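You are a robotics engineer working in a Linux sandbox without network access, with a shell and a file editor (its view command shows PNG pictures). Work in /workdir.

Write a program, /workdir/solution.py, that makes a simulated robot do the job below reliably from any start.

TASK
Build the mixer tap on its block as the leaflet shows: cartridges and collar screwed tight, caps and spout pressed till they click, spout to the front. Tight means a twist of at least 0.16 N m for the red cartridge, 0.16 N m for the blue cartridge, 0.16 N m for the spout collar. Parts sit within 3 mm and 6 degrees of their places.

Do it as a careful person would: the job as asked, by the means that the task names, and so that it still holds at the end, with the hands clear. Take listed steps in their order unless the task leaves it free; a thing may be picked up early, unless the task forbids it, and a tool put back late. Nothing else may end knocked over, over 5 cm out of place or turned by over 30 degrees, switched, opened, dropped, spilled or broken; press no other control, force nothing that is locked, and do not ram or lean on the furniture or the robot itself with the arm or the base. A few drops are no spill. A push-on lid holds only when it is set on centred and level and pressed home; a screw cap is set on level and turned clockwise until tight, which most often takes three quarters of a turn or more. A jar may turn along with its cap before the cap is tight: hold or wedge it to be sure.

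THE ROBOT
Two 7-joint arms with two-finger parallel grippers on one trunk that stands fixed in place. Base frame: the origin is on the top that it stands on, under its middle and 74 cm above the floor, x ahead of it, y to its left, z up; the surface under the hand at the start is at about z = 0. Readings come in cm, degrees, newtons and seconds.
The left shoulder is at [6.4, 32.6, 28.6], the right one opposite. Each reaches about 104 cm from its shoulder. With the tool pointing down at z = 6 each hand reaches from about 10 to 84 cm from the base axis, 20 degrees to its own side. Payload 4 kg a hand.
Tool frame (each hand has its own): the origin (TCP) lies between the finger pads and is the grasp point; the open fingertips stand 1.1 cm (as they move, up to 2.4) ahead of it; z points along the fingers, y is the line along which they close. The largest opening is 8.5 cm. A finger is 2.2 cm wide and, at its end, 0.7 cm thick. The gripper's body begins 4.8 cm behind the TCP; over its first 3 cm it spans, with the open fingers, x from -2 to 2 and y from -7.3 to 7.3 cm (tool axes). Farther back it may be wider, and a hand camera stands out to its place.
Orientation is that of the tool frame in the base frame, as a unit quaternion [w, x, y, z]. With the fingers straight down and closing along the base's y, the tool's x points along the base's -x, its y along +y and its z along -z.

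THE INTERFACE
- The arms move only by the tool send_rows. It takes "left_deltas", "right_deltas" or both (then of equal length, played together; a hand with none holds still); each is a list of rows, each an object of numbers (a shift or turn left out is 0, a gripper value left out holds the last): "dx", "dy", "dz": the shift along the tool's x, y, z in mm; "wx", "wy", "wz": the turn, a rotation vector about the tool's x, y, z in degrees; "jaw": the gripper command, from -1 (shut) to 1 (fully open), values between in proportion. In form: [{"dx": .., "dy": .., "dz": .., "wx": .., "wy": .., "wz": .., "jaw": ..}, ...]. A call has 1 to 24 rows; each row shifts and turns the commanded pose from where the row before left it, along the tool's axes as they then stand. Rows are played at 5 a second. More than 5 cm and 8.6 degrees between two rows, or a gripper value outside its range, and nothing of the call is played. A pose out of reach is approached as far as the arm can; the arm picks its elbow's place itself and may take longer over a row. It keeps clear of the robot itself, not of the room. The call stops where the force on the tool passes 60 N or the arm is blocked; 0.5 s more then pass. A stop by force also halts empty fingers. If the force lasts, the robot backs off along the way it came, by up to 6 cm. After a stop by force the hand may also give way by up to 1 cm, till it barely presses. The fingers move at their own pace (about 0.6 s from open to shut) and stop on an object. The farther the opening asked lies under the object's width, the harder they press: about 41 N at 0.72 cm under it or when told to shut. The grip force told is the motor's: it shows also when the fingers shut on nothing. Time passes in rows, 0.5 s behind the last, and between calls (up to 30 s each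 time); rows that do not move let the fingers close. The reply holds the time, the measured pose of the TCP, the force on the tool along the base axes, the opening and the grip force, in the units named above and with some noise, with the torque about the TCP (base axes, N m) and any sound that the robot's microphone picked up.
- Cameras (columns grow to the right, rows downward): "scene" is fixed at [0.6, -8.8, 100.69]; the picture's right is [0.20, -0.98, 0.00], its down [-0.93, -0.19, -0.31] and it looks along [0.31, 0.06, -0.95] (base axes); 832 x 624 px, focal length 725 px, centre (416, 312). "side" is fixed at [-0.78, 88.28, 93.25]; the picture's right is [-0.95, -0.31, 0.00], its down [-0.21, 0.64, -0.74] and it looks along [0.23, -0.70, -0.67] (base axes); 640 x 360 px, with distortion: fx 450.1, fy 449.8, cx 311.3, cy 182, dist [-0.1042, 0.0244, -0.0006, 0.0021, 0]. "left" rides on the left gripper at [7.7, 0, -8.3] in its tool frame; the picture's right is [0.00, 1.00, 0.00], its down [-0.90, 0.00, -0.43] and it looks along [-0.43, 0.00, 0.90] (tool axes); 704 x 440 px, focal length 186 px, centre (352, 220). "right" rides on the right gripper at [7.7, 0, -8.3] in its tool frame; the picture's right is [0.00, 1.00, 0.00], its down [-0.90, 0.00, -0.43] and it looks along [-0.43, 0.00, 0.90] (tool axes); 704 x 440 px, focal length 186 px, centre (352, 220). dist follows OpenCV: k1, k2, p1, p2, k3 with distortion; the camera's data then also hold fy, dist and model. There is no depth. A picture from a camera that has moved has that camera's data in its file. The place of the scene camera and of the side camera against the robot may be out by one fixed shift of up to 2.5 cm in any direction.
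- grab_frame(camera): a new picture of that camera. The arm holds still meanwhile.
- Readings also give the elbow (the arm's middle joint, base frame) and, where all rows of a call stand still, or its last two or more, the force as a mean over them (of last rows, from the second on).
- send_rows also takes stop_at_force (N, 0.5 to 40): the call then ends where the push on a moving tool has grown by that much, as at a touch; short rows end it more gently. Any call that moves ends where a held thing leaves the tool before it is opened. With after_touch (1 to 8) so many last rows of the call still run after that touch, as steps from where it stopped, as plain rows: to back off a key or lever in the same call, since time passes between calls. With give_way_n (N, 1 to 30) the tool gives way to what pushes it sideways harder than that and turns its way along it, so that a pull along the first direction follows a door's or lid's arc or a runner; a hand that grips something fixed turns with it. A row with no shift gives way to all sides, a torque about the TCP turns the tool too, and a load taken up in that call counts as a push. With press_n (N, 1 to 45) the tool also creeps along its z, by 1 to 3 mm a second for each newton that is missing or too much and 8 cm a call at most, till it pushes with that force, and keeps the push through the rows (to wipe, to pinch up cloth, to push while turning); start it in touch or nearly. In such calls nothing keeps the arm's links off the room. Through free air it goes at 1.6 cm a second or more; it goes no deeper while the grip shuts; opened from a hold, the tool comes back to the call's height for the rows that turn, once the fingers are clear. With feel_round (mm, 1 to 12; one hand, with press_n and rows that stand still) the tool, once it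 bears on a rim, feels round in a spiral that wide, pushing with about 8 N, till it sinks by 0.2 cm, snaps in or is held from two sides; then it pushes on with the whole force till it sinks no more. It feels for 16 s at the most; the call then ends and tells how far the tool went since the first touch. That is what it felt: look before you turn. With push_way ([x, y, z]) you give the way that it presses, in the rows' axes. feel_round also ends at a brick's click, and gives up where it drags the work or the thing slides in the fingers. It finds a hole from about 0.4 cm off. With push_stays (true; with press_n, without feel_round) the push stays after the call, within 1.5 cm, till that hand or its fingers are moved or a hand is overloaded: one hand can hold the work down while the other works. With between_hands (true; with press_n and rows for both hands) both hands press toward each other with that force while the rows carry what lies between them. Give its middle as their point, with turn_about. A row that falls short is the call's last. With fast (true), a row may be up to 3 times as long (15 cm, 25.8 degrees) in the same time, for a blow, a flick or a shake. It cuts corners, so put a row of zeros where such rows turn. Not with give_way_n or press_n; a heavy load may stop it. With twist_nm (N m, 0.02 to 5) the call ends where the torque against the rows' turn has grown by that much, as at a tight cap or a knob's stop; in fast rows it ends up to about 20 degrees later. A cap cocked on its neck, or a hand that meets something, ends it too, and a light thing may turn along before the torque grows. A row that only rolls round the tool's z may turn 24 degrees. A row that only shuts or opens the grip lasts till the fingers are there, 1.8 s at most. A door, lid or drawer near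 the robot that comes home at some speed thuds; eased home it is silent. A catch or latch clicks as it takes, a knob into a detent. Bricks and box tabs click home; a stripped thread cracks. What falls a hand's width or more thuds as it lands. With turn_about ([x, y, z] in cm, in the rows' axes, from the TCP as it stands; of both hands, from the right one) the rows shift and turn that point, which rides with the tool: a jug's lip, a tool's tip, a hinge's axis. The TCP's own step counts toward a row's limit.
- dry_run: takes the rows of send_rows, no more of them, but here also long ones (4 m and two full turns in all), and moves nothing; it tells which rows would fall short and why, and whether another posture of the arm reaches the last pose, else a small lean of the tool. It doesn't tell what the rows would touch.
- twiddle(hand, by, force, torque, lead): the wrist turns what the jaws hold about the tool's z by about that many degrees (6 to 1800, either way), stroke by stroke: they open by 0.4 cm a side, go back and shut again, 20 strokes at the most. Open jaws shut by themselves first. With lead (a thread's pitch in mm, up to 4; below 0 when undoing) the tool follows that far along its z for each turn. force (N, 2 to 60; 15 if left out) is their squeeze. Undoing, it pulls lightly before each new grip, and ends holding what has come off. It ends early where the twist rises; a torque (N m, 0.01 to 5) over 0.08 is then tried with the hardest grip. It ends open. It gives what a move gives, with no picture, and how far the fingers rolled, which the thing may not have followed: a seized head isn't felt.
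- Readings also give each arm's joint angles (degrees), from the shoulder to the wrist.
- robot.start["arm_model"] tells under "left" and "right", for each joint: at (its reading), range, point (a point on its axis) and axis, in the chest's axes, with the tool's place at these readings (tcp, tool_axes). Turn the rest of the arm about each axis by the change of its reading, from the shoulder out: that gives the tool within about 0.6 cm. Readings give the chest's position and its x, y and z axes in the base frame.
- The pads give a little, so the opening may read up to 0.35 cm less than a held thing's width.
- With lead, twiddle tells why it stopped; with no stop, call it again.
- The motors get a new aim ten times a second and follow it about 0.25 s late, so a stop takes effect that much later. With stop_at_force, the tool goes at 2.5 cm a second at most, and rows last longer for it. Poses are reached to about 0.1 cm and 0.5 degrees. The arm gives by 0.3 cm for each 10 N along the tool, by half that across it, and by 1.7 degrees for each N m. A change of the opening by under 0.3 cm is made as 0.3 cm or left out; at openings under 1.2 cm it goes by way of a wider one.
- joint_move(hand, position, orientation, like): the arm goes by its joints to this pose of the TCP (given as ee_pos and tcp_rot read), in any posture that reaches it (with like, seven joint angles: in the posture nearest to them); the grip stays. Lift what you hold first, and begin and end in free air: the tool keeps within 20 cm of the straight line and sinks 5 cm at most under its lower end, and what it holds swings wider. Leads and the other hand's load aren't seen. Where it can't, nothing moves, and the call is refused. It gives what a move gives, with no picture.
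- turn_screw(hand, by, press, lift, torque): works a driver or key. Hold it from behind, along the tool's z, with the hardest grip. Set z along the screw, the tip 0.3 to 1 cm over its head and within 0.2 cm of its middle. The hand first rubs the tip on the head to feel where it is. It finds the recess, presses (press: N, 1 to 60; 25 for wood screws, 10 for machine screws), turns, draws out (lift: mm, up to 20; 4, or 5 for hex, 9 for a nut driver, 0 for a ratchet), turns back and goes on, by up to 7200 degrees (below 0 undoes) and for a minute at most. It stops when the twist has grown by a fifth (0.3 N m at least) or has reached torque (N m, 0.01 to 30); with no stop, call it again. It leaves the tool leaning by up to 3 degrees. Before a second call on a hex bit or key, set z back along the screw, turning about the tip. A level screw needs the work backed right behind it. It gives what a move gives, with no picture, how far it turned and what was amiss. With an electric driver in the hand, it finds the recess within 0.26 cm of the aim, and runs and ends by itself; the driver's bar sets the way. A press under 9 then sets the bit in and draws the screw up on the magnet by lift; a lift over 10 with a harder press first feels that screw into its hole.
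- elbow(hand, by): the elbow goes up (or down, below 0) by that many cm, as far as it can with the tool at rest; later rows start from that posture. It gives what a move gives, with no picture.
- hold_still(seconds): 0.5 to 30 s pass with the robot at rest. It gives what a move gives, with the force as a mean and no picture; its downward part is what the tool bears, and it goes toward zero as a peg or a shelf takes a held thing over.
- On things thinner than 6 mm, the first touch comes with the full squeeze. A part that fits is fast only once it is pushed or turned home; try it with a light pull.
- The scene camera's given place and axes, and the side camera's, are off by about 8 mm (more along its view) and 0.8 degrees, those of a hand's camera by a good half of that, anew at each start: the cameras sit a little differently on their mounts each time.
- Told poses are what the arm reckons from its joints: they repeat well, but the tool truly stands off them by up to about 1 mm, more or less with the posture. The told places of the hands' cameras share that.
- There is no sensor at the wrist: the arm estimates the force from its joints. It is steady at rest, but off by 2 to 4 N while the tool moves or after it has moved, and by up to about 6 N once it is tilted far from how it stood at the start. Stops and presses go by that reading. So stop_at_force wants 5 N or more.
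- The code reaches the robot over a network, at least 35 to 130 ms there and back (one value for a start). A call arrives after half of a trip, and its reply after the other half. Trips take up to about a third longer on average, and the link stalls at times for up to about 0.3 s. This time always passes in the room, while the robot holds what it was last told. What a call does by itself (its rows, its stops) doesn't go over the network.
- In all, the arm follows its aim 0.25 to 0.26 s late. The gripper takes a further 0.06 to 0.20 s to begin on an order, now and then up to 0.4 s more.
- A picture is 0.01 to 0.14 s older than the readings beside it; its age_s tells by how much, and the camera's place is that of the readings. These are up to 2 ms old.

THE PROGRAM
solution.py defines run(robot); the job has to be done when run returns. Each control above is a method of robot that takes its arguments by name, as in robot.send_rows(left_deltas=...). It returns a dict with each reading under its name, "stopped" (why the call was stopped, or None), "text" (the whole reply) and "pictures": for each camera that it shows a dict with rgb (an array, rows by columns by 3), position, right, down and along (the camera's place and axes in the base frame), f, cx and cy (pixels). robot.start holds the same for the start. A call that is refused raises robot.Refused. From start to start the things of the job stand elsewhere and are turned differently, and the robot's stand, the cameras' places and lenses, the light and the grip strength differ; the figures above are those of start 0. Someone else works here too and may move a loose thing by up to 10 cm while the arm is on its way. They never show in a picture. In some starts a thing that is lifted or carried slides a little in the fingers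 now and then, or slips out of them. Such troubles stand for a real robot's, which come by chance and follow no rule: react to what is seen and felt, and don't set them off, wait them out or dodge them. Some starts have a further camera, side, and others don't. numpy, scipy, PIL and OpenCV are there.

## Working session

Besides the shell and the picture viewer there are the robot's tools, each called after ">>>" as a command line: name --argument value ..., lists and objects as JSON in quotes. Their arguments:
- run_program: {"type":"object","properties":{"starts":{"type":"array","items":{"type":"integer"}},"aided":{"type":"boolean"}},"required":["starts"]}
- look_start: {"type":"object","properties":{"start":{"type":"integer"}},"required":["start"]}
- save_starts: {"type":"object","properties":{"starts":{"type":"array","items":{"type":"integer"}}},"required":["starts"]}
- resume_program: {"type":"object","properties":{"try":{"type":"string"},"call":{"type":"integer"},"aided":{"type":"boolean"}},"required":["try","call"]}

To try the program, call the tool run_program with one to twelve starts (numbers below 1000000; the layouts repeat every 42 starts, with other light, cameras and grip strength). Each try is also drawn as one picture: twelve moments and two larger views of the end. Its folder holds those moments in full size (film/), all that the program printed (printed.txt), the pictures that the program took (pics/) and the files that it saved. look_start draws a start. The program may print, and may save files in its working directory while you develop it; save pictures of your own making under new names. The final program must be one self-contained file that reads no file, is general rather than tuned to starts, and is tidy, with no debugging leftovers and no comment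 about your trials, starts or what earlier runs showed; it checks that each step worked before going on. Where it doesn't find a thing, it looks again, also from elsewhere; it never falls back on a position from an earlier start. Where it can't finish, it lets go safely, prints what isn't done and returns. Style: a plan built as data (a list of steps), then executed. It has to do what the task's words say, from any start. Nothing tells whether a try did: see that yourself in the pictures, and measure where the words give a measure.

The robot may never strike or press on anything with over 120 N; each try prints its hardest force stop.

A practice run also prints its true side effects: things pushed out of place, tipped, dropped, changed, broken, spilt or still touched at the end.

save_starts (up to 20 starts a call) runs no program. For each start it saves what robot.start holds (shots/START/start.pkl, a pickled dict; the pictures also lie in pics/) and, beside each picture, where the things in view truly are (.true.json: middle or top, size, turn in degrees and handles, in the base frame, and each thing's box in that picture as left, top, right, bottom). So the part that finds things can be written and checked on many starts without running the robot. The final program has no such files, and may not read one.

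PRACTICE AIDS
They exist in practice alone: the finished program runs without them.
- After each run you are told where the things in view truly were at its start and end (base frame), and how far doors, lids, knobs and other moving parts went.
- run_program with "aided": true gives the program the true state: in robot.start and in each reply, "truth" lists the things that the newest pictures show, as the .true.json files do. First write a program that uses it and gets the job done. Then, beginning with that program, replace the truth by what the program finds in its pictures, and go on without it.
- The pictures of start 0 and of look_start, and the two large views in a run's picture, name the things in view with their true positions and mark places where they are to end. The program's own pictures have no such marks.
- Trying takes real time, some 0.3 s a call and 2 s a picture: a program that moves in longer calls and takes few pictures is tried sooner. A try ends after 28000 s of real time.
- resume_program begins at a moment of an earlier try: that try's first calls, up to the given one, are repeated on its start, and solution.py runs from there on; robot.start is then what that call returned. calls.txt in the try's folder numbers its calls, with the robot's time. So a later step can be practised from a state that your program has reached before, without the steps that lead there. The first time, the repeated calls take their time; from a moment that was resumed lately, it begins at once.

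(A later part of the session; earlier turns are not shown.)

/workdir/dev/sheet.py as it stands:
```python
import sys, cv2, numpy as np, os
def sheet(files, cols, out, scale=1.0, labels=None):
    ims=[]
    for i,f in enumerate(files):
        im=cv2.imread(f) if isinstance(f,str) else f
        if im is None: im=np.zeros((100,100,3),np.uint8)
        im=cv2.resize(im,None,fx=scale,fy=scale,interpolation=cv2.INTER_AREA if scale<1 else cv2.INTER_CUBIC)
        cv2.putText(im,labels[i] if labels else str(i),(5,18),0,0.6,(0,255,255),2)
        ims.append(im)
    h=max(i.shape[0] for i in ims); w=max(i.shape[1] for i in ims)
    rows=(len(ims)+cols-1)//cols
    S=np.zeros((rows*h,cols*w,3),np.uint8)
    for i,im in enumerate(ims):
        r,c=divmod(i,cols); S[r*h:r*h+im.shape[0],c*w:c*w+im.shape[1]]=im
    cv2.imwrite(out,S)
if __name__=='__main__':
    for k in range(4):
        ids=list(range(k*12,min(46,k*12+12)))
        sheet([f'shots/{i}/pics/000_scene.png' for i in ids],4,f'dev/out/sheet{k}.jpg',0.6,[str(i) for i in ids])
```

```bash
cd /workdir && cat src/b_vision.py
```

```text
# ----------------------------------------------------------------------------------------------
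# Pictures, and the outlines that shapes make in them
# ----------------------------------------------------------------------------------------------

def sample(image, uv):
    """Interpolated image values at the pixel positions uv[..., 2]; zero outside the image."""
    flat = np.asarray(uv, np.float32).reshape(-1, 2)
    count = len(flat)
    flat = np.pad(flat, ((0, -count % 512 or 512 * (count == 0)), (0, 0))).reshape(-1, 512, 2)
    values = cv2.remap(image, flat, None, cv2.INTER_LINEAR, borderMode=cv2.BORDER_CONSTANT, borderValue=0)
    return values.reshape(-1, *image.shape[2:])[:count].reshape(np.shape(uv)[:-1] + image.shape[2:])


class View:
    """One picture with its camera. A hand camera's view also knows its tool and where the fingers are."""

    def __init__(self, picture, tool=None, opening=None, mount=None):
        self.rgb = np.asarray(picture["rgb"], np.uint8)[..., :3]
        axes = np.column_stack([picture[k] for k in ("right", "down", "along")]).astype(float)
        self.told = Pose(np.array(picture["position"], float), Rotation.from_matrix(axes).as_matrix())
        self.focal = np.array([picture["f"], picture.get("fy", picture["f"])], float)
        self.centre = np.array([picture["cx"], picture["cy"]], float) - 0.5
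        self.dist = picture.get("dist")
        self.tool, self.opening = tool, opening
        self.remount(mount)
        self.free = np.ones(self.rgb.shape[:2], np.uint8)
        self.free[:2] = self.free[-2:] = self.free[:, :2] = self.free[:, -2:] = 0
        if tool is not None:
            for corners in hand_boxes(opening):
                self.hide(tool(corners), 2 if mount else 8)
        self.brightness = np.percentile(self.tone().mean(-1)[self.free > 0], 75)
        self._edges = None

    def remount(self, mount):
        self.pose = self.told @ mount if mount else self.told
        self.eye = self.pose.p

    def hull(self, points):
        """The outline in the picture of the points' convex hull, as far as it lies before the camera."""
        depth = (points - self.eye) @ self.pose.axis - 1.0
        before, behind = depth > 0, depth <= 0
        share = (depth[before, None] / (depth[before, None] - depth[behind]))[..., None]
        cuts = points[before, None] * (1 - share) + points[behind] * share
        uv = self.project(np.vstack([points[before], cuts.reshape(-1, 3)])) if before.any() else np.full((1, 2), -50)
        return cv2.convexHull(uv.round().astype(np.int32))

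    def hide(self, points, margin=1):
        """Marks the convex hull of the points as covering whatever lies behind it."""
        hull = self.hull(points)
        cv2.fillConvexPoly(self.free, hull, 0)
        cv2.polylines(self.free, [hull], True, 0, 2 * margin - 1)

    def discount(self, slab):
        """Wipes out the edges of a slab whose place is known."""
        keep = np.ones_like(self.free)
        for z in (slab.low, slab.high):
            cv2.polylines(keep, [self.hull(replace(slab, low=z, high=z).corners())], True, 0, 2)
        self._edges = self.edges * keep[..., None]

    def project(self, points):
        local = (np.asarray(points, float) - self.eye) @ self.pose.R
        ab = local[..., :2] / np.maximum(local[..., 2:], 1e-2)
        if self.dist is not None:
            k1, k2, p1, p2, k3 = self.dist
            a, b = np.clip(ab[..., 0], -1.3, 1.3), np.clip(ab[..., 1], -1.3, 1.3)
            r = a * a + b * b
            s = 1 + r * (k1 + r * (k2 + r * k3))
            ab = np.stack([a * s + 2 * p1 * a * b + p2 * (r + 2 * a * a), b * s + 2 * p2 * a * b + p1 * (r + 2 * b * b)], -1)
        return ab * self.focal + self.centre

    def sees(self, points):
        return sample(self.free, self.project(points)) > 0

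    def tone(self):
        """Log colour, so that contrast does not depend on the brightness."""
        return np.log(self.rgb.astype(np.float32) + 14)

    def colour(self, points):
        return sample(self.rgb, self.project(points)).astype(float)

    @property
    def edges(self):
        """Per pixel: the edge's doubled direction as cosine and sine, near 1 on the crest of any clear edge,
        and the same scaled by the contrast."""
        if self._edges is None:
            tone = cv2.GaussianBlur(self.tone(), (0, 0), 0.7)
            gx, gy = (cv2.Scharr(tone, cv2.CV_32F, *order, scale=1 / 32) for order in ((1, 0), (0, 1)))
            xx, yy, xy = (cv2.transform(a * b, np.ones((1, 3)) / 3) for a, b in ((gx, gx), (gy, gy), (gx, gy)))
            power = xx + yy
            floor = 5 * np.median(power[::4, ::4]) + 0.012 ** 2
            crest = cv2.dilate(power, np.ones((3, 3), np.uint8)) + floor
            self._edges = np.dstack([(xx - yy) / crest, 2 * xy / crest, xx - yy, 2 * xy])
        return self._edges


@dataclass
class Tube:
    """A round piece of a shape, along the z axis of its frame. Its rims name the ends that show as edges.
    A mirror's outline shows less than that of a painted piece, and least where it stands upright."""
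    radius: float
    low: float
    high: float
    bore: float = 0.0
    rims: str = "low high"
    frame: Pose = field(default_factory=lambda: offset(0))
    shows: float = 1.0

    def outline(self, eyes, spacing):
        """Points and tangents of the rims and of the two side lines, for each eye."""
        points, tangents = [], []
        for end in self.rims.split():
            for r in filter(None, (self.radius, self.bore)):
                a = np.linspace(0, 2 * np.pi, max(8, int(2 * np.pi * r / spacing)), endpoint=False)
                ring = np.stack([r * np.cos(a), r * np.sin(a), np.full_like(a, getattr(self, end))], -1)
                points.append(np.broadcast_to(ring, (len(eyes), *ring.shape)))
                tangents.append(np.broadcast_to(np.stack([-np.sin(a), np.cos(a), 0 * a], -1), points[-1].shape))
        local = self.frame.inverse()(eyes)
        spread = np.arccos(np.clip(self.radius / np.maximum(norm(local[:, :2]), 1e-6), 0, 1))
        count = max(1, int((self.high - self.low) / spacing))
        z = self.low + (np.arange(count) + 0.5) / count * (self.high - self.low)
        for side in (-1, 1):
            a = (np.arctan2(local[:, 1], local[:, 0]) + side * spread)[:, None]
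            points.append(np.stack(np.broadcast_arrays(self.radius * np.cos(a), self.radius * np.sin(a), z), -1))
            tangents.append(np.broadcast_to(UP, points[-1].shape))
        return self.frame(np.concatenate(points, 1)), np.concatenate(tangents, 1) @ self.frame.R.T

    def blocks(self, points, eyes, skin=0.02):
        """Whether the sight lines from the points to the eyes pass through the tube."""
        back = self.frame.inverse()
        p = back(points)
        d = back(eyes) - p
        dz = np.where(np.abs(d[..., 2]) < 1e-6, 1e-6, d[..., 2])
        ta, tb = (self.low + skin - p[..., 2]) / dz, (self.high - skin - p[..., 2]) / dz
        t0, t1 = np.maximum(np.minimum(ta, tb), 0), np.minimum(np.maximum(ta, tb), 1)
        a = d[..., 0] ** 2 + d[..., 1] ** 2 + 1e-9
        b = p[..., 0] * d[..., 0] + p[..., 1] * d[..., 1]
        c = p[..., 0] ** 2 + p[..., 1] ** 2
        nearest, first, last = (c + t * (2 * b + a * t) for t in (np.minimum(np.maximum(-b / a, t0), t1), t0, t1))
        hit = (t1 > t0) & (nearest < (self.radius - skin) ** 2)
        return hit & (np.maximum(first, last) > (self.bore + skin) ** 2) if self.bore else hit

    def corners(self):
        return self.frame([self.radius * heading(a) + z * UP for a in range(0, 360, 30) for z in (self.low, self.high)])

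    def distance(self, points):
        p = (points - self.frame.p) @ self.frame.R
        return outside(norm(p[..., :2]) - self.radius, np.maximum(self.low - p[..., 2], p[..., 2] - self.high))


@dataclass
class Slab:
    """A box whose top face gives its outline."""
    half: tuple
    low: float
    high: float
    frame: Pose = field(default_factory=lambda: offset(0))
    shows: float = 1.0

    def outline(self, eyes, spacing):
        points, tangents = [], []
        for k, side in itertools.product((0, 1), (-1, 1)):
            along = np.arange(0.3 - self.half[k], self.half[k] - 0.29, 3 * spacing)
            line = np.outer(along, np.eye(3)[k]) + side * self.half[1 - k] * np.eye(3)[1 - k]
            facing = side * self.frame.inverse()(eyes)[:, 1 - k] > self.half[1 - k]
            points.append(line + np.where(facing, self.low, self.high)[:, None, None] * UP)
            tangents.append(np.broadcast_to(np.eye(3)[k], points[-1].shape))
        return self.frame(np.concatenate(points, 1)), np.concatenate(tangents, 1) @ self.frame.R.T

    def blocks(self, points, eyes, skin=0.03):
        back = self.frame.inverse()
        p = back(points)
        d = back(eyes) - p
        d = np.where(np.abs(d) < 1e-6, 1e-6, d)
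        ta = (np.array([-self.half[0], -self.half[1], self.low]) + skin - p) / d
        tb = (np.array([self.half[0], self.half[1], self.high]) - skin - p) / d
        return (np.minimum(np.maximum(ta, tb).min(-1), 1) > np.maximum(np.minimum(ta, tb).max(-1), 0)) & (self.high > self.low)

    def corners(self):
        return self.frame(list(itertools.product(*((-half, half) for half in self.half), (self.low, self.high))))

    def distance(self, points):
        x, y, z = np.moveaxis((points - self.frame.p) @ self.frame.R, -1, 0)
        return outside(outside(np.abs(x) - self.half[0], np.abs(y) - self.half[1]), np.maximum(self.low - z, z - self.high))


def outside(a, b):
    """The signed distance from a solid, given those from two of its bounds that meet squarely."""
    return np.hypot(np.maximum(a, 0), np.maximum(b, 0)) + np.minimum(np.maximum(a, b), 0)


def offset(x, y=0.0, z=0.0):
    return Pose(np.array([x, y, z], float), np.eye(3))


def rod(a, b, radius, rims="", shows=1.0):
    way = np.subtract(b, a)
    return Tube(radius, 0.0, norm(way), 0.0, rims, Pose(np.array(a, float), swing(UP, way)), shows)


def placed(pieces, pose):
    return [replace(piece, frame=pose @ piece.frame) for piece in pieces]


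def outlines(pieces, view, places, turns, spacing=0.2, screens=()):
    """The outline of a shape for many poses at once: its points in space, the image normals, and which are seen."""
    eyes = np.einsum("hi,hij->hj", view.eye - places, turns)
    points, tangents = zip(*(piece.outline(eyes, spacing) for piece in pieces))
    counts = [each.shape[1] for each in points]
    shows = np.repeat([piece.shows for piece in pieces], counts)
    upright = turns[:, 2] @ np.repeat([piece.frame.axis for piece in pieces], counts, axis=0).T
    points, tangents = np.concatenate(points, 1), np.concatenate(tangents, 1)
    seen = np.ones(points.shape[:2], bool)
    for piece in pieces:
        seen &= ~piece.blocks(points, eyes[:, None])
    points, tangents = points @ turns.transpose(0, 2, 1) + places[:, None], tangents @ turns.transpose(0, 2, 1)
    for piece in screens:
        seen &= ~piece.blocks(points, view.eye)
    uv = view.project(points)
    step = (view.project(points + 0.01 * tangents) - uv) * 100
    weight = seen * norm(step) * norm(points - view.eye) / view.focal[0]
    return points, uv, unit(step[..., ::-1] * [1, -1]), np.minimum(weight, 1.0) * shows ** (3 ** upright)


def doubled(normals):
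    return np.stack([normals[..., 0] ** 2 - normals[..., 1] ** 2, 2 * normals[..., 0] * normals[..., 1]], -1)


def outline(pieces, pose, view, spacing=0.15, screens=()):
    """The seen outline of a shape in one pose."""
    points, uv, normals, weight = (a[0] for a in outlines(pieces, view, pose.p[None], pose.R[None], spacing, screens))
    keep = (weight > 0.05) & (sample(view.free, uv) > 0)
    return points[keep], uv[keep], normals[keep], weight[keep]


def agreement(pieces, pose, views, screens=(), spacing=0.15):
    """How well the outline lies on edges of the pictures, from about 0 to 1."""
    total = count = 0.0
    for view in views:
        _, uv, normals, weight = outline(pieces, pose, view, spacing, screens)
        total += weight @ (sample(view.edges, uv)[:, :2] * doubled(normals)).sum(-1)
        count += weight.sum()
    return total / (count + 3.0)


def edge_offsets(view, uv, normals, reach):
    """For each outline point: how far along its normal the best edge lies, in pixels, and how clear that is."""
    steps = np.arange(-reach - 0.5, reach + 0.6, 0.5)
    found = sample(view.edges, uv[:, None] + steps[:, None] * normals[:, None])
    clear, power = ((found[..., k:k + 2] * doubled(normals)[:, None]).sum(-1) for k in (0, 2))
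    power = np.sqrt(np.maximum(power, 0))
    crest = (power[:, 1:-1] >= power[:, :-2]) & (power[:, 1:-1] > power[:, 2:])
    merit = crest * np.maximum(clear[:, 1:-1], 0) * np.sqrt(power[:, 1:-1]) * np.exp(-(steps[1:-1] / reach) ** 2)
    i, k = np.arange(len(uv)), merit.argmax(1) + 1
    before, at, after = power[i, k - 1], power[i, k], power[i, k + 1]
    shift = 0.25 * (after - before) / np.maximum(2 * at - before - after, 1e-6)
    return steps[k] + np.clip(shift, -0.25, 0.25), np.where(merit[i, k - 1] > 0, np.clip(clear[i, k], 0, 1), 0)


def motion_rows(view, points, uv, normals, pivot):
    """Pixels moved along the normals for each cm of shift and each radian of turn about the pivot."""
    slope = np.stack([((view.project(points + 0.01 * e) - uv) * normals).sum(-1) * 100 for e in np.eye(3)], -1)
    return np.hstack([slope, np.cross(points - pivot, slope)])


def refine(pieces, pose, views, freedom, screens=(), reaches=(2.5, 2, 1.5, 1.5, 1, 1), spacing=0.15):
    """Moves a shape onto the nearest edges. The freedom tells how far it may plausibly shift (cm) and turn (degrees)
    along the base's axes, or lists such ways as rows."""
    ways = np.array(freedom, float)
    ways = (np.diag(ways) if ways.ndim == 1 else ways) * [1, 1, 1, *[np.pi / 180] * 3]
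    gone = np.zeros(len(ways))
    for reach in reaches if views else ():
        rows, offsets, weights = [], [], []
        for view in views:
            points, uv, normals, weight = outline(pieces, pose, view, spacing, screens)
            gap, clear = edge_offsets(view, uv, normals, reach)
            rows.append(motion_rows(view, points, uv, normals, pose.p) @ ways.T)
            offsets.append(gap)
            weights.append(weight * clear)
        A, b, weight = np.vstack(rows), np.concatenate(offsets), np.concatenate(weights)
        step = np.zeros(len(ways))
        for softness in (reach, 0.5 * reach, 0.4 * reach):
            w = weight / (1 + ((b - A @ step) / softness) ** 2)
            step = np.linalg.solve((A.T * w) @ A + np.eye(len(ways)), (A.T * w) @ b - gone)
        gone += step
        move = step @ ways
        pose = Pose(pose.p + move[:3], cv2.Rodrigues(move[3:])[0] @ pose.R)
    return pose


def scan(pieces, views, places, turns, shifts, screens=(), spacing=0.2):
    """The agreement for every pose (place and turn) moved by every shift."""
    total, count = np.zeros((len(turns), len(shifts))), np.full((len(turns), 1), 3.0)
    for view in views:
        _, uv, normals, weight = outlines(pieces, view, places, turns, spacing, screens)
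        weight = weight * (sample(view.free, uv) > 0)
        if not weight.any():
            continue
        middle = places.mean(0)
        moves = view.project(middle + shifts) - view.project(middle)
        pad = np.minimum(np.ceil(np.abs(moves).max(0)), 200).astype(int) + 1
        low = np.floor(uv[weight > 0].min(0)).astype(int)
        size = np.ceil(uv[weight > 0].max(0)).astype(int) - low + 2
        shift = np.float32([[1, 0, pad[0] - low[0]], [0, 1, pad[1] - low[1]]])
        patch, free = (cv2.warpAffine(image, shift, tuple(size + 2 * pad), flags=cv2.INTER_NEAREST) for image in (view.edges, view.free))
        patch = patch[..., :2] * free[..., None]
        for h in np.flatnonzero(weight.any(1)):
            keep = weight[h] > 0
            cells = np.round(uv[h, keep] - low).astype(int)
            stencil = np.zeros((size[1], size[0], 2), np.float32)
            np.add.at(stencil, (cells[:, 1], cells[:, 0]), doubled(normals[h, keep]) * weight[h, keep, None])
            total[h] += sample(cv2.matchTemplate(patch, stencil, cv2.TM_CCORR), moves + pad)
        count += weight.sum(1, keepdims=True)
    return total / count


def grid(reach, step):
    a = np.arange(-reach, reach + step / 2, step)
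    points = np.stack(np.broadcast_arrays(a[:, None], a, 0.0), -1).reshape(-1, 3)
    return points[norm(points) <= reach + 1e-6]


def tip_reach(opening):
    """How far the fingertips stand ahead of the TCP; the fingers swing on links."""
    return np.sqrt(5.75 ** 2 - (opening / 2 - 0.57) ** 2) - 3.3


def hand_boxes(opening):
    """Corners of convex pieces that cover the fingers and the palm, in the tool's frame."""
    half, tip = opening / 2, tip_reach(opening) - 0.3
    pieces = [list(itertools.product((-2.0, 2.0), (-3.8, 3.8), (-4.8, -8.0))), list(itertools.product((-3.6, 3.6), (-2.0, 2.0), (-6.0, -8.0)))]
    for side in (-1, 1):
        pieces.append(list(itertools.product((-1.1, 1.1), (side * half, side * (half + 0.65)), (tip, tip - 3.5))))
        pieces.append(list(itertools.product((-0.75, 0.75), (side * half, side * (half + 1.4)), (tip - 0.6, tip - 4.5))))
        pieces.append(list(itertools.product((-1.95, 1.95), (side * (half + 0.1), side * (half + 3.2)), (tip - 4.2, tip - 5.5)))
                      + list(itertools.product((-1.95, 1.95), (side * 0.6, side * (half / 2 + 5.2)), (-7.5,))))
    return [np.array(piece) for piece in pieces]
```

```bash
cd /workdir && cat src/e_arm.py && cat dev/spy.py dev/mk.sh dev/base.py
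```

```text
# ----------------------------------------------------------------------------------------------
# The arms
# ----------------------------------------------------------------------------------------------

WIDEST, NARROW = 8.5, 1.5
GIVE = 0.045                # cm by which the arm gives for each newton


def unhindered(reply):
    if reply["stopped"]:
        raise Trouble(f"a move was stopped: {reply['stopped']}")


class Link:
    """The robot, with its newest readings and the number of clicks that it has heard."""

    def __init__(self, robot):
        self.robot, self.readings, self.clicks = robot, robot.start, 0

    def call(self, control, **arguments):
        try:
            reply = getattr(self.robot, control)(**arguments)
        except self.robot.Refused as refusal:
            raise NoWay(f"{control} was refused: {refusal}")
        if "left_ee_pos" in reply:
            self.readings = reply
        self.clicks += any(sound in reply["text"].partition("heard")[2] for sound in ("snap", "click"))
        return reply


class Arm:
    UPPER, FORE, HAND = 42.07, 31.44, 30.95
    LIMITS = np.array([170, 120, 170, 144.2, 170, 113, 168])

    def __init__(self, link, side):
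        self.link, self.side = link, side
        model = link.readings["arm_model"][side]
        self.shoulder = at_height(model["point"][0], 0) + link.readings["chest position"]
        sign = np.sign(model["axis"][0][2])
        self.signs = np.array([sign, 1, -sign, 1, -sign, 1, -sign])
        self.aim = self.pose
        self.mount = self.block = self.load = self.hold = None

    def read(self, name):
        return np.array(self.link.readings[f"{self.side}_{name}"], float)

    @property
    def pose(self):
        return Pose(self.read("ee_pos"), Rotation.from_quat(np.roll(self.read("tcp_rot"), -1)).as_matrix())

    @property
    def opening(self):
        return float(self.read("opening"))

    @property
    def gripping(self):
        return self.read("grasp_force") > 3.5

    @property
    def angles(self):
        return self.read("joint angles") * self.signs

    def posture(self, pose):
        """The joint angles that reach a pose with the elbow on top, or a little aside where the hand can't roll
        far enough; None if it is out of reach."""
        wrist = pose.p - self.HAND * pose.axis - self.shoulder
        bend = (wrist @ wrist - self.UPPER ** 2 - self.FORE ** 2) / (2 * self.UPPER * self.FORE)
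        if abs(bend) > 0.93 or norm(wrist[:2]) < 9:
            return None
        elbow = np.degrees(np.arccos(bend))
        lean = angle_between(wrist, UP) - bearing(self.UPPER * X + self.FORE * heading(elbow))
        for swivel in (0, 18, -18):
            upper = turn(wrist, swivel) @ turn(UP, bearing(wrist)) @ turn(Y, lean)
            angles = np.array([*(ball_joint(upper) if swivel else (bearing(wrist), lean, 0)), elbow,
                               *ball_joint((upper @ turn(Y, elbow)).T @ pose.R @ turn(UP, 180))])
            within = np.abs(angles) < self.LIMITS
            if not within[:6].all() or angles[5] < 8:
                break
            if within[6]:
                return angles
        return None

    def skeleton(self, angles):
        """The elbow, the wrist and the tool's pose for these joint angles."""
        frames = list(itertools.accumulate((turn((UP, Y)[k % 2], a) for k, a in enumerate(angles)), np.matmul))
        elbow = self.shoulder + self.UPPER * frames[1][:, 2]
        wrist = elbow + self.FORE * frames[3][:, 2]
        return elbow, wrist, Pose(wrist + self.HAND * frames[6][:, 2], frames[6] @ turn(UP, 180))

    def finish(self, reply, goal=None):
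        self.aim = self.pose if reply["stopped"] or goal is None or norm(goal.p - self.pose.p) > 0.4 else goal
        if self.load and "left the tool" in (reply["stopped"] or ""):
            raise Trouble(f"the {self.load.kind.name} has slipped")
        return reply

    def swing_to(self, goal, angles=None):
        """Goes by the joints, to end near these angles or else with the elbow on top. A wide swing, which the robot
        would cut short, is made in parts, and so is one that it refuses."""
        angles = self.posture(goal) if angles is None else angles
        midway = (self.angles + angles) / 2
        between = self.skeleton(midway)[2]
        if norm(between.p - (self.pose.p + goal.p) / 2) < 11:
            try:
                return self.finish(self.link.call("joint_move", hand=self.side, position=goal.p.tolist(), like=(angles * self.signs).tolist(),
                                                  orientation=np.roll(Rotation.from_matrix(goal.R).as_quat(), 1).tolist()), goal)
            except NoWay:
                if np.abs(angles - self.angles).max() < 20:
                    raise
        unhindered(self.swing_to(between, midway))
        return self.swing_to(goal, angles)

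    def rows(self, poses):
        rows = []
        for a, b in zip([self.aim, *poses], poses):
            step = a.inverse() @ b
            values = (*(10 * step.p), *np.degrees(cv2.Rodrigues(step.R)[0].ravel()))
            rows.append(dict(zip(("dx", "dy", "dz", "wx", "wy", "wz"), map(float, values))))
        return rows

    def line(self, goal, step=4.5):
        spin = cv2.Rodrigues(goal.R @ self.aim.R.T)[0]
        count = int(max(1, np.ceil(norm(goal.p - self.aim.p) / step), np.ceil(np.degrees(norm(spin.ravel())) / 8.2)))
        return [Pose(self.aim.p + (goal.p - self.aim.p) * t, cv2.Rodrigues(spin * t)[0] @ self.aim.R)
                for t in np.arange(1, count + 1) / count]

    def send(self, rows, goal, **options):
        for k in range(0, len(rows), 24):
            reply = self.link.call("send_rows", **{f"{self.side}_deltas": rows[k:k + 24]}, **options)
            if reply["stopped"]:
                break
        return self.finish(reply, goal)

    def glide(self, goal, step=4.5, **options):
        """Goes in a straight line."""
        return self.send(self.rows(self.line(goal, step)), goal, **options)

    def home_in(self, goal, within=0.04):
        """Goes in a straight line, and then makes up for what the readings say is still missing sideways."""
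        reply = self.glide(goal, 0.5, stop_at_force=14)
        for _ in range(4):
            miss = at_height(goal.p - self.pose.p, 0)
            if reply["stopped"] or norm(miss) < within:
                break
            reply = self.nudge(0.55 * miss)
        return reply

    def nudge(self, by, step=4.5, **options):
        return self.glide(self.aim.shifted(by), step, **options)

    def roll(self, by):
        count = 1 + int(abs(by) / 13)
        return self.send([{"wz": by / count}] * count, self.aim @ level((0, 0), by))

    def rise(self, by):
        """Goes straight up. Fingers that come off a thing they have pressed on may stop the first move."""
        goal = Pose(at_height(self.aim.p, self.pose.p[2] + by), self.aim.R)
        if self.glide(goal, 1.5)["stopped"]:
            unhindered(self.glide(goal, 1.5))

    def feel(self, goal, step=0.2):
        """Goes gently in a straight line, and tells whether it met something. A touch counts once it repeats."""
        touched = np.full(3, np.inf)
        while self.glide(goal, step, stop_at_force=7)["stopped"]:
            if norm(self.pose.p - goal.p) > norm(touched - goal.p) - 0.12:
                return True
            touched, step = self.pose.p, min(step, 0.2)
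        return False

    def feel_down(self, by, step=0.2):
        return self.feel(Pose(at_height(self.aim.p, self.pose.p[2] - by), self.aim.R), step)

    def press(self, force, rows=6, **options):
        reply = self.send([{}] * rows, None, press_n=min(force, 45), push_way=(-UP @ self.aim.R).tolist(), **options)
        if not reply["stopped"] and force > 45:
            reply = self.send(self.rows([self.aim.shifted(GIVE * (45 - force) * UP)]) + [{}] * rows, None)
        if not reply["stopped"]:
            self.aim = self.aim.shifted(-GIVE * max(self.read("contact_force")[2], 0) * UP)

    def jaws(self, opening):
        self.link.call("send_rows", **{f"{self.side}_deltas": [{"jaw": float(np.clip(2 * opening / WIDEST - 1, -1, 1))}]})

    def shut_on(self, kind):
        """Fingers that start late get the order twice."""
        for _ in range(2):
            if not self.gripping:
                self.jaws(kind.width - kind.squeeze)

    def look(self):
        picture = self.link.call("grab_frame", camera=self.side)["pictures"][self.side]
        return View(picture, self.pose, self.opening, self.mount)

# ---- development only: logs against the truth ----
def _truth(): return next((v['truth'] for v in reversed(VIEWS) if v['truth']),None) or []
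def _tnear(name,p,r=2.5):
    for v in reversed(VIEWS[-8:]):
        c=[t for t in v['truth'] or [] if (t['name']==name or name=='spout' and 'swan' in t['name']) and norm((np.array(t['centre'])-p)[:2])<r]
        if c: return min(c,key=lambda t:norm(np.array(t['centre'])-p))
def _ts(t): return t and f"{t['centre']} tilt {t['tilt']} yaw {t['yaw']} z {t['foot_top_z']}"
def _wrap(name,before=None,after=None):
    f=globals()[name]
    def g(*a,**k):
        old=TAG[0]; x=before and before(*a,**k); t=time.process_time()
        try: r=f(*a,**k)
        except Trouble as e:
            if not hasattr(e,'logged'): log('TROUBLE in',name,':',e); e.logged=1
            raise
        finally: TAG[0]=old
        if after: after(r,x,time.process_time()-t,*a,**k)
        return r
    globals()[name]=g
def _tag(s): TAG[0]=s
def _stock(r,x,dt,bench,views,region,*a):
    T={}
    for v in VIEWS[-len(views):]:
        for t in v['truth'] or []:
            if t['name'] in KINDS: T[t['name'],tuple(np.round(np.array(t['centre'])/2))]=t
    P=[p for p in bench.loose if region(p.middle) and p.kind is not SPOUT]; out=[]
    for t in T.values():
        c=[p for p in P if p.kind.name==t['name'] and norm(p.middle-t['centre'])<1.2]
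        if c:
            p=c[0]; P.remove(p); e=norm(p.middle-t['centre']); tt=min(t['tilt'],180-t['tilt']) if p.kind.reversible else t['tilt']
            out.append(f"{t['name'].split()[-1][:3]}{'*'*(t['tilt']>3)}{p.merit:.1f}"+(f" OFF(e{e:.2f} tilt {p.tilt:.0f}/{tt})" if e>.22 or abs(p.tilt-tt)>6 else ''))
        elif region(np.array(t['centre'])) and not any(q.fitted and q.kind.name==t['name'] and norm(q.middle-t['centre'])<2 for q in bench.parts): out.append(f"MISS({t['name']} t{t['tilt']})")
    log('stock',VIEWS[-1]['n'],f'{dt:.0f}s',*out,*[f'EXTRA({p.kind.name} {p.merit:.1f} {p.middle.round(0)})' for p in P if T],'blots',len(bench.blots))
    pickle.dump(dict(mats=[(m.p,m.R) for m in bench.mats],block=(bench.block.p,bench.block.R),mounts={a.side:(a.mount.p,a.mount.R) for a in bench.working},spout=[(p.pose.p,p.pose.R) for p in bench.parts if p.kind is SPOUT][0]),open('info.pkl','wb'))
_wrap('take_stock',None,_stock)
_wrap('survey',lambda b,*a:_tag('survey'),lambda r,x,dt,b,*a:log('SURVEYED spout',b.parts[0].pose.p,round(b.parts[0].merit,2),round(bearing(b.parts[0].pose.R[:,0])-bearing(b.mats[1].R[:,0])),f'{dt:.0f}s'))
_wrap('inspect',lambda b,p:_tag(f'inspect {p[0]:.1f} {p[1]:.1f}'))
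_wrap('look_around',lambda b,p:(_tag(f'around {p[0]:.1f} {p[1]:.1f}'),log('LOOK AROUND',p)))
_wrap('view_mats',lambda b,a:(_tag('survey'),a and log('RESURVEY',a)))
_wrap('attempt',lambda b,s:log('STEP',s.part,s.socket,'t',LINK[0].readings['t'],'cpu',round(time.process_time())))
_wrap('take',lambda b,p,g:(_tag('take '+p.kind.name),log('take',p.kind.name,g.arm.side,p.middle,'tilt',round(p.tilt),'tool',round(angle_between(g.tool.axis,-UP)),'hold',g.hold.p,'cost',round(g.cost,1),'| true',_ts(_tnear(p.kind.name,p.middle)))))
_wrap('sighted',None,lambda r,x,dt,k,*a:log('  sighted',r[0][:2],round(r[1],2)))
_wrap('rearrange',lambda b,p,t:log('REARRANGE',p.kind.name))
_wrap('set_down',lambda b,a,t:log('SET DOWN',a.load.kind.name))
_wrap('line_up',lambda b,a,s:_tag('over '+s.part),lambda r,x,dt,b,a,s:log('  lined up; spins',len(r)))
def _hold0(a,v):
    t=_tnear(a.load.kind.name,(v.tool@a.hold)(a.load.kind.height/2*UP),7)
    return a.hold,t and (v.tool.inverse()(t['centre'])-a.hold(a.load.kind.height/2*UP),t['tilt'])
_wrap('check_hold',lambda a,v:(_hold0(a,v),log('  true in hand',_hold0(a,v)[1]))[0],lambda r,x,dt,a,v:_last[0]<.25 and log('  in hand agree',round(_last[0],2)))
_wrap('check_socket',lambda b,a,s,v:a.block.p,lambda r,x,dt,b,a,s,v:(norm(a.block.p-x)>.04 or not r) and log('  socket',r,(a.block.p-x)[:2],round(_last[0],2)))
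_wrap('lower_to',None,lambda r,x,dt,a,*k:log('  lowered to',round(foot(a),2),'asked',round(k[0],2)))
_wrap('press_top',None,lambda r,x,dt,*a,**k:log('  pressed top',r))
_wrap('pin_down',lambda b,p,v:_tag(f'pin {p.middle[0]:.1f} {p.middle[1]:.1f}'))
_wrap('locate_spout',lambda b:_tag('spout'),lambda r,x,dt,b:log('spout',r.pose.p,round(r.tilt,1),round(bearing(r.pose.R[:,0])-bearing(b.mats[1].R[:,0]),1),round(r.merit,2)))
_wrap('retake',lambda *a:log('RETAKE'))
_ag,_ps=agreement,paint_score; _last=[0]
def agreement(*a,**k): _last[0]=_ag(*a,**k); return _last[0]
def paint_score(*a,**k): _last[0]=_ps(*a,**k); return _last[0]
_wrap('lies_in_bore',lambda b,a,s:_tag('bore '+s.part+' '+s.socket),lambda r,x,dt,*a:log('  in bore',r,round(_last[0],2)))
def _after_fit(r,x,dt,b,a,s):
    TAG[0]='after '+s.part; a.look(); log('  FITTED',s.part,_ts(_tnear(s.part,a.block(SOCKETS[s.socket]),7 if s.part=='spout' else 2.5)),'socket',a.block(SOCKETS[s.socket])[:2])
for _f in {s.fit.__name__ for s in PLAN}: _wrap(_f,lambda b,a,s:_tag('fit '+s.part),_after_fit)
for _s in PLAN: _s.fit=globals()[_s.fit.__name__]
for _f in ('fetch','locate','free_hands'): _wrap(_f)
_run=run
def run(robot):
    json.dump(robot.start.get('truth'),open('truth.json','w'))
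    try: _run(robot)
    except BaseException:
        import traceback; log('CRASH',traceback.format_exc()); raise
    log('END t',LINK[0].readings['t'],'cpu',round(time.process_time()))
_wrap('enters',None,lambda r,x,dt,a,s,sp:r or log('  touch',round(foot(a)-s.enter,2)))
cd /workdir; cat src/*.py dev/logger.py "$@" > solution.py; python3 -c "import ast;ast.parse(open('solution.py').read())"
import sys; sys.tracebacklimit=-4 and 12
import os, sys, json, pickle, time, glob
os.environ['OPENBLAS_NUM_THREADS']='1'
sys.path.insert(0,'/workdir/dev')
for _f in sorted(glob.glob('/workdir/src/*.py')):
    exec(compile(open(_f).read(),_f,'exec'))
from sheet import sheet
np.set_printoptions(precision=2,suppress=True,linewidth=200)
def load_views(run,pick=lambda d:True,mounts={}):
    out=[]
    for d in pickle.load(open(f'/workdir/runs/{run}/views.pkl','rb')):
        if not pick(d): continue
        d=dict(d); d['rgb']=cv2.imread(f"/workdir/data/{run}/{d['file']}")[...,::-1].copy()
        v=View(d,Pose(*d['tool']) if 'tool' in d else None,d.get('opening'),mounts.get(d['cam'])); v.meta={k:x for k,x in d.items() if k!='rgb'}; out.append(v)
    return out
def draw(view,items,centre=None,half=60,zoom=4,gain=1.0,mask=True):
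    im=np.clip(view.rgb[...,::-1].astype('f')*gain,0,255).astype(np.uint8)
    if mask: im[...,1][(view.free==0)&(cv2.dilate(view.free,np.ones((3,3)))>0)]=160
    c=np.round(view.project(centre)).astype(int) if centre is not None else np.array(im.shape[1::-1])//2
    hw=(half,half) if np.isscalar(half) else half
    o=c-hw
    M=np.float32([[zoom,0,-(o[0]-.5)*zoom-.5],[0,zoom,-(o[1]-.5)*zoom-.5]])
    im=cv2.warpAffine(im,M,(int(2*hw[0]*zoom),int(2*hw[1]*zoom)),flags=cv2.INTER_CUBIC)
    for k,(pieces,pose,*rest) in enumerate(items):
        _,uv,_,_=outline(pieces,pose,view,0.2,*rest)
        for p in uv@M[:,:2].T+M[:,2]:
            cv2.circle(im,(int(p[0]*8),int(p[1]*8)),7,[(0,255,0),(255,0,255),(0,255,255)][k%3],-1,cv2.LINE_AA,3)
    return im
def tru(run): return json.load(open(f'/workdir/runs/{run}/truth.json'))
from scipy.spatial import cKDTree
def at(x,y=0,z=0): return Pose(np.array([x,y,z],float),np.eye(3))
def vec_pose(v): return Pose(np.array(v[:3],float),cv2.Rodrigues(np.radians(np.array(v[3:6],float)))[0])
def icp(build,x0,reaches=(5,3,2,1.5,1.2),prior=None,quiet=False):
    """build(x) -> list of (pieces, pose, view); fits x to the edges"""
    x=np.array(x0,float)
    for reach in reaches:
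        obs=[]
        for pieces,pose,v in build(x):
            _,uv,n,w=outline(pieces,pose,v,0.15); o,c=edge_offsets(v,uv,n,reach); k=c>0.3
            obs.append((uv[k]+o[k,None]*n[k],n[k],np.sqrt(c*w)[k]))
        def res(x):
            r=[]
            for (pieces,pose,v),(p,pn,w) in zip(build(x),obs):
                _,uv,n,ww=(a[0] for a in outlines(pieces,v,pose.p[None],pose.R[None],0.1))
                uv,n=uv[ww>0],n[ww>0]
                if not len(p): continue
                i=cKDTree(np.c_[uv,3*doubled(n)]).query(np.c_[p,3*doubled(pn)])[1]
                d=((p-uv[i])*n[i]).sum(1)*np.sign((n[i]*pn).sum(1)); r.append(d*w)
            if prior is not None: r.append((x-x0)/prior)
            return np.concatenate(r)
        for it in range(2):
            r=res(x); J=np.stack([np.clip((res(x+e*0.02)-r)/0.02,-60,60) for e in np.eye(len(x))],1)
            w=1/(1+(r/(0.35*reach))**2)
            if prior is not None: w[-len(x):]=1
            x=x-np.linalg.solve((J.T*w)@J+1e-3*np.eye(len(x)),(J.T*w)@r)
        if not quiet: print(reach,'rms',np.sqrt(np.mean(np.minimum(r,2)**2)).round(3),'med',np.median(abs(r)).round(3),len(r))
    return x
def survey(run,pick=lambda d:d['tag'].startswith(('low','high'))):
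    I=pickle.load(open(f'/workdir/runs/{run}/info.pkl','rb'))
    V=load_views(run,pick,{c:Pose(*I[c][:2]) for c in ('left','right') if c in I})
    return V,[Pose(*m) for m in I['mats']],Pose(*I['right'][2:])
RUNS=['011_start0','011_start5']+[f'012_start{i}' for i in (1,6,8,11,14,19,28)]
def run_mounts(run):
    V=load_views(run,lambda d:d['tag']=='calib'); T=[t for t in tru(run) if t['name']=='mixer body'][0]; M={}
    f=f'/workdir/runs/{run}/mounts.pkl'
    if os.path.exists(f): return {c:Pose(*m) for c,m in pickle.load(open(f,'rb')).items()}
    for c in ('left','right'):
        W=[v for v in V if v.meta['cam']==c]
        if W: M[c]=calibrate(W,level(T['centre'],T['yaw']))[0]
    pickle.dump({c:(m.p,m.R) for c,m in M.items()},open(f,'wb')); return M
def tpose(t): return Pose(np.array([*t['centre'][:2],t['foot_top_z'][0]]),turn(UP,t['yaw']))
def info(run):
    I=pickle.load(open(f'/workdir/runs/{run}/info.pkl','rb'))
    return [Pose(*m) for m in I['mats']],Pose(*I['block']),{c:Pose(*m) for c,m in I['mounts'].items()},Pose(*I['spout'])
def metas(run): return pickle.load(open(f'/workdir/runs/{run}/views.pkl','rb'))
def get_views(run,ns): ns=set(ns); return load_views(run,lambda d:d['n'] in ns,info(run)[2])
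def groups(run,word):
    G=[]; last=None
    for d in metas(run):
        if d['tag'].startswith(word):
            if d['tag']!=last or word=='inspect' and len(G[-1])==3: G.append([])
            G[-1].append(d)
        last=d['tag']
    return G
def target(g):
    p=np.array([*map(float,g[0]['tag'].split()[1:]),2]); c=[t for t in g[-1]['truth'] if t['name'] in KINDS and norm((t['centre']-p)[:2])<1.5]
    return p,(c[0] if c and all(any(u['centre']==c[0]['centre'] for u in d['truth']) for d in g) else None)
R23=[f'023_start{i}' for i in (0,1,5,6,14,28)]
```

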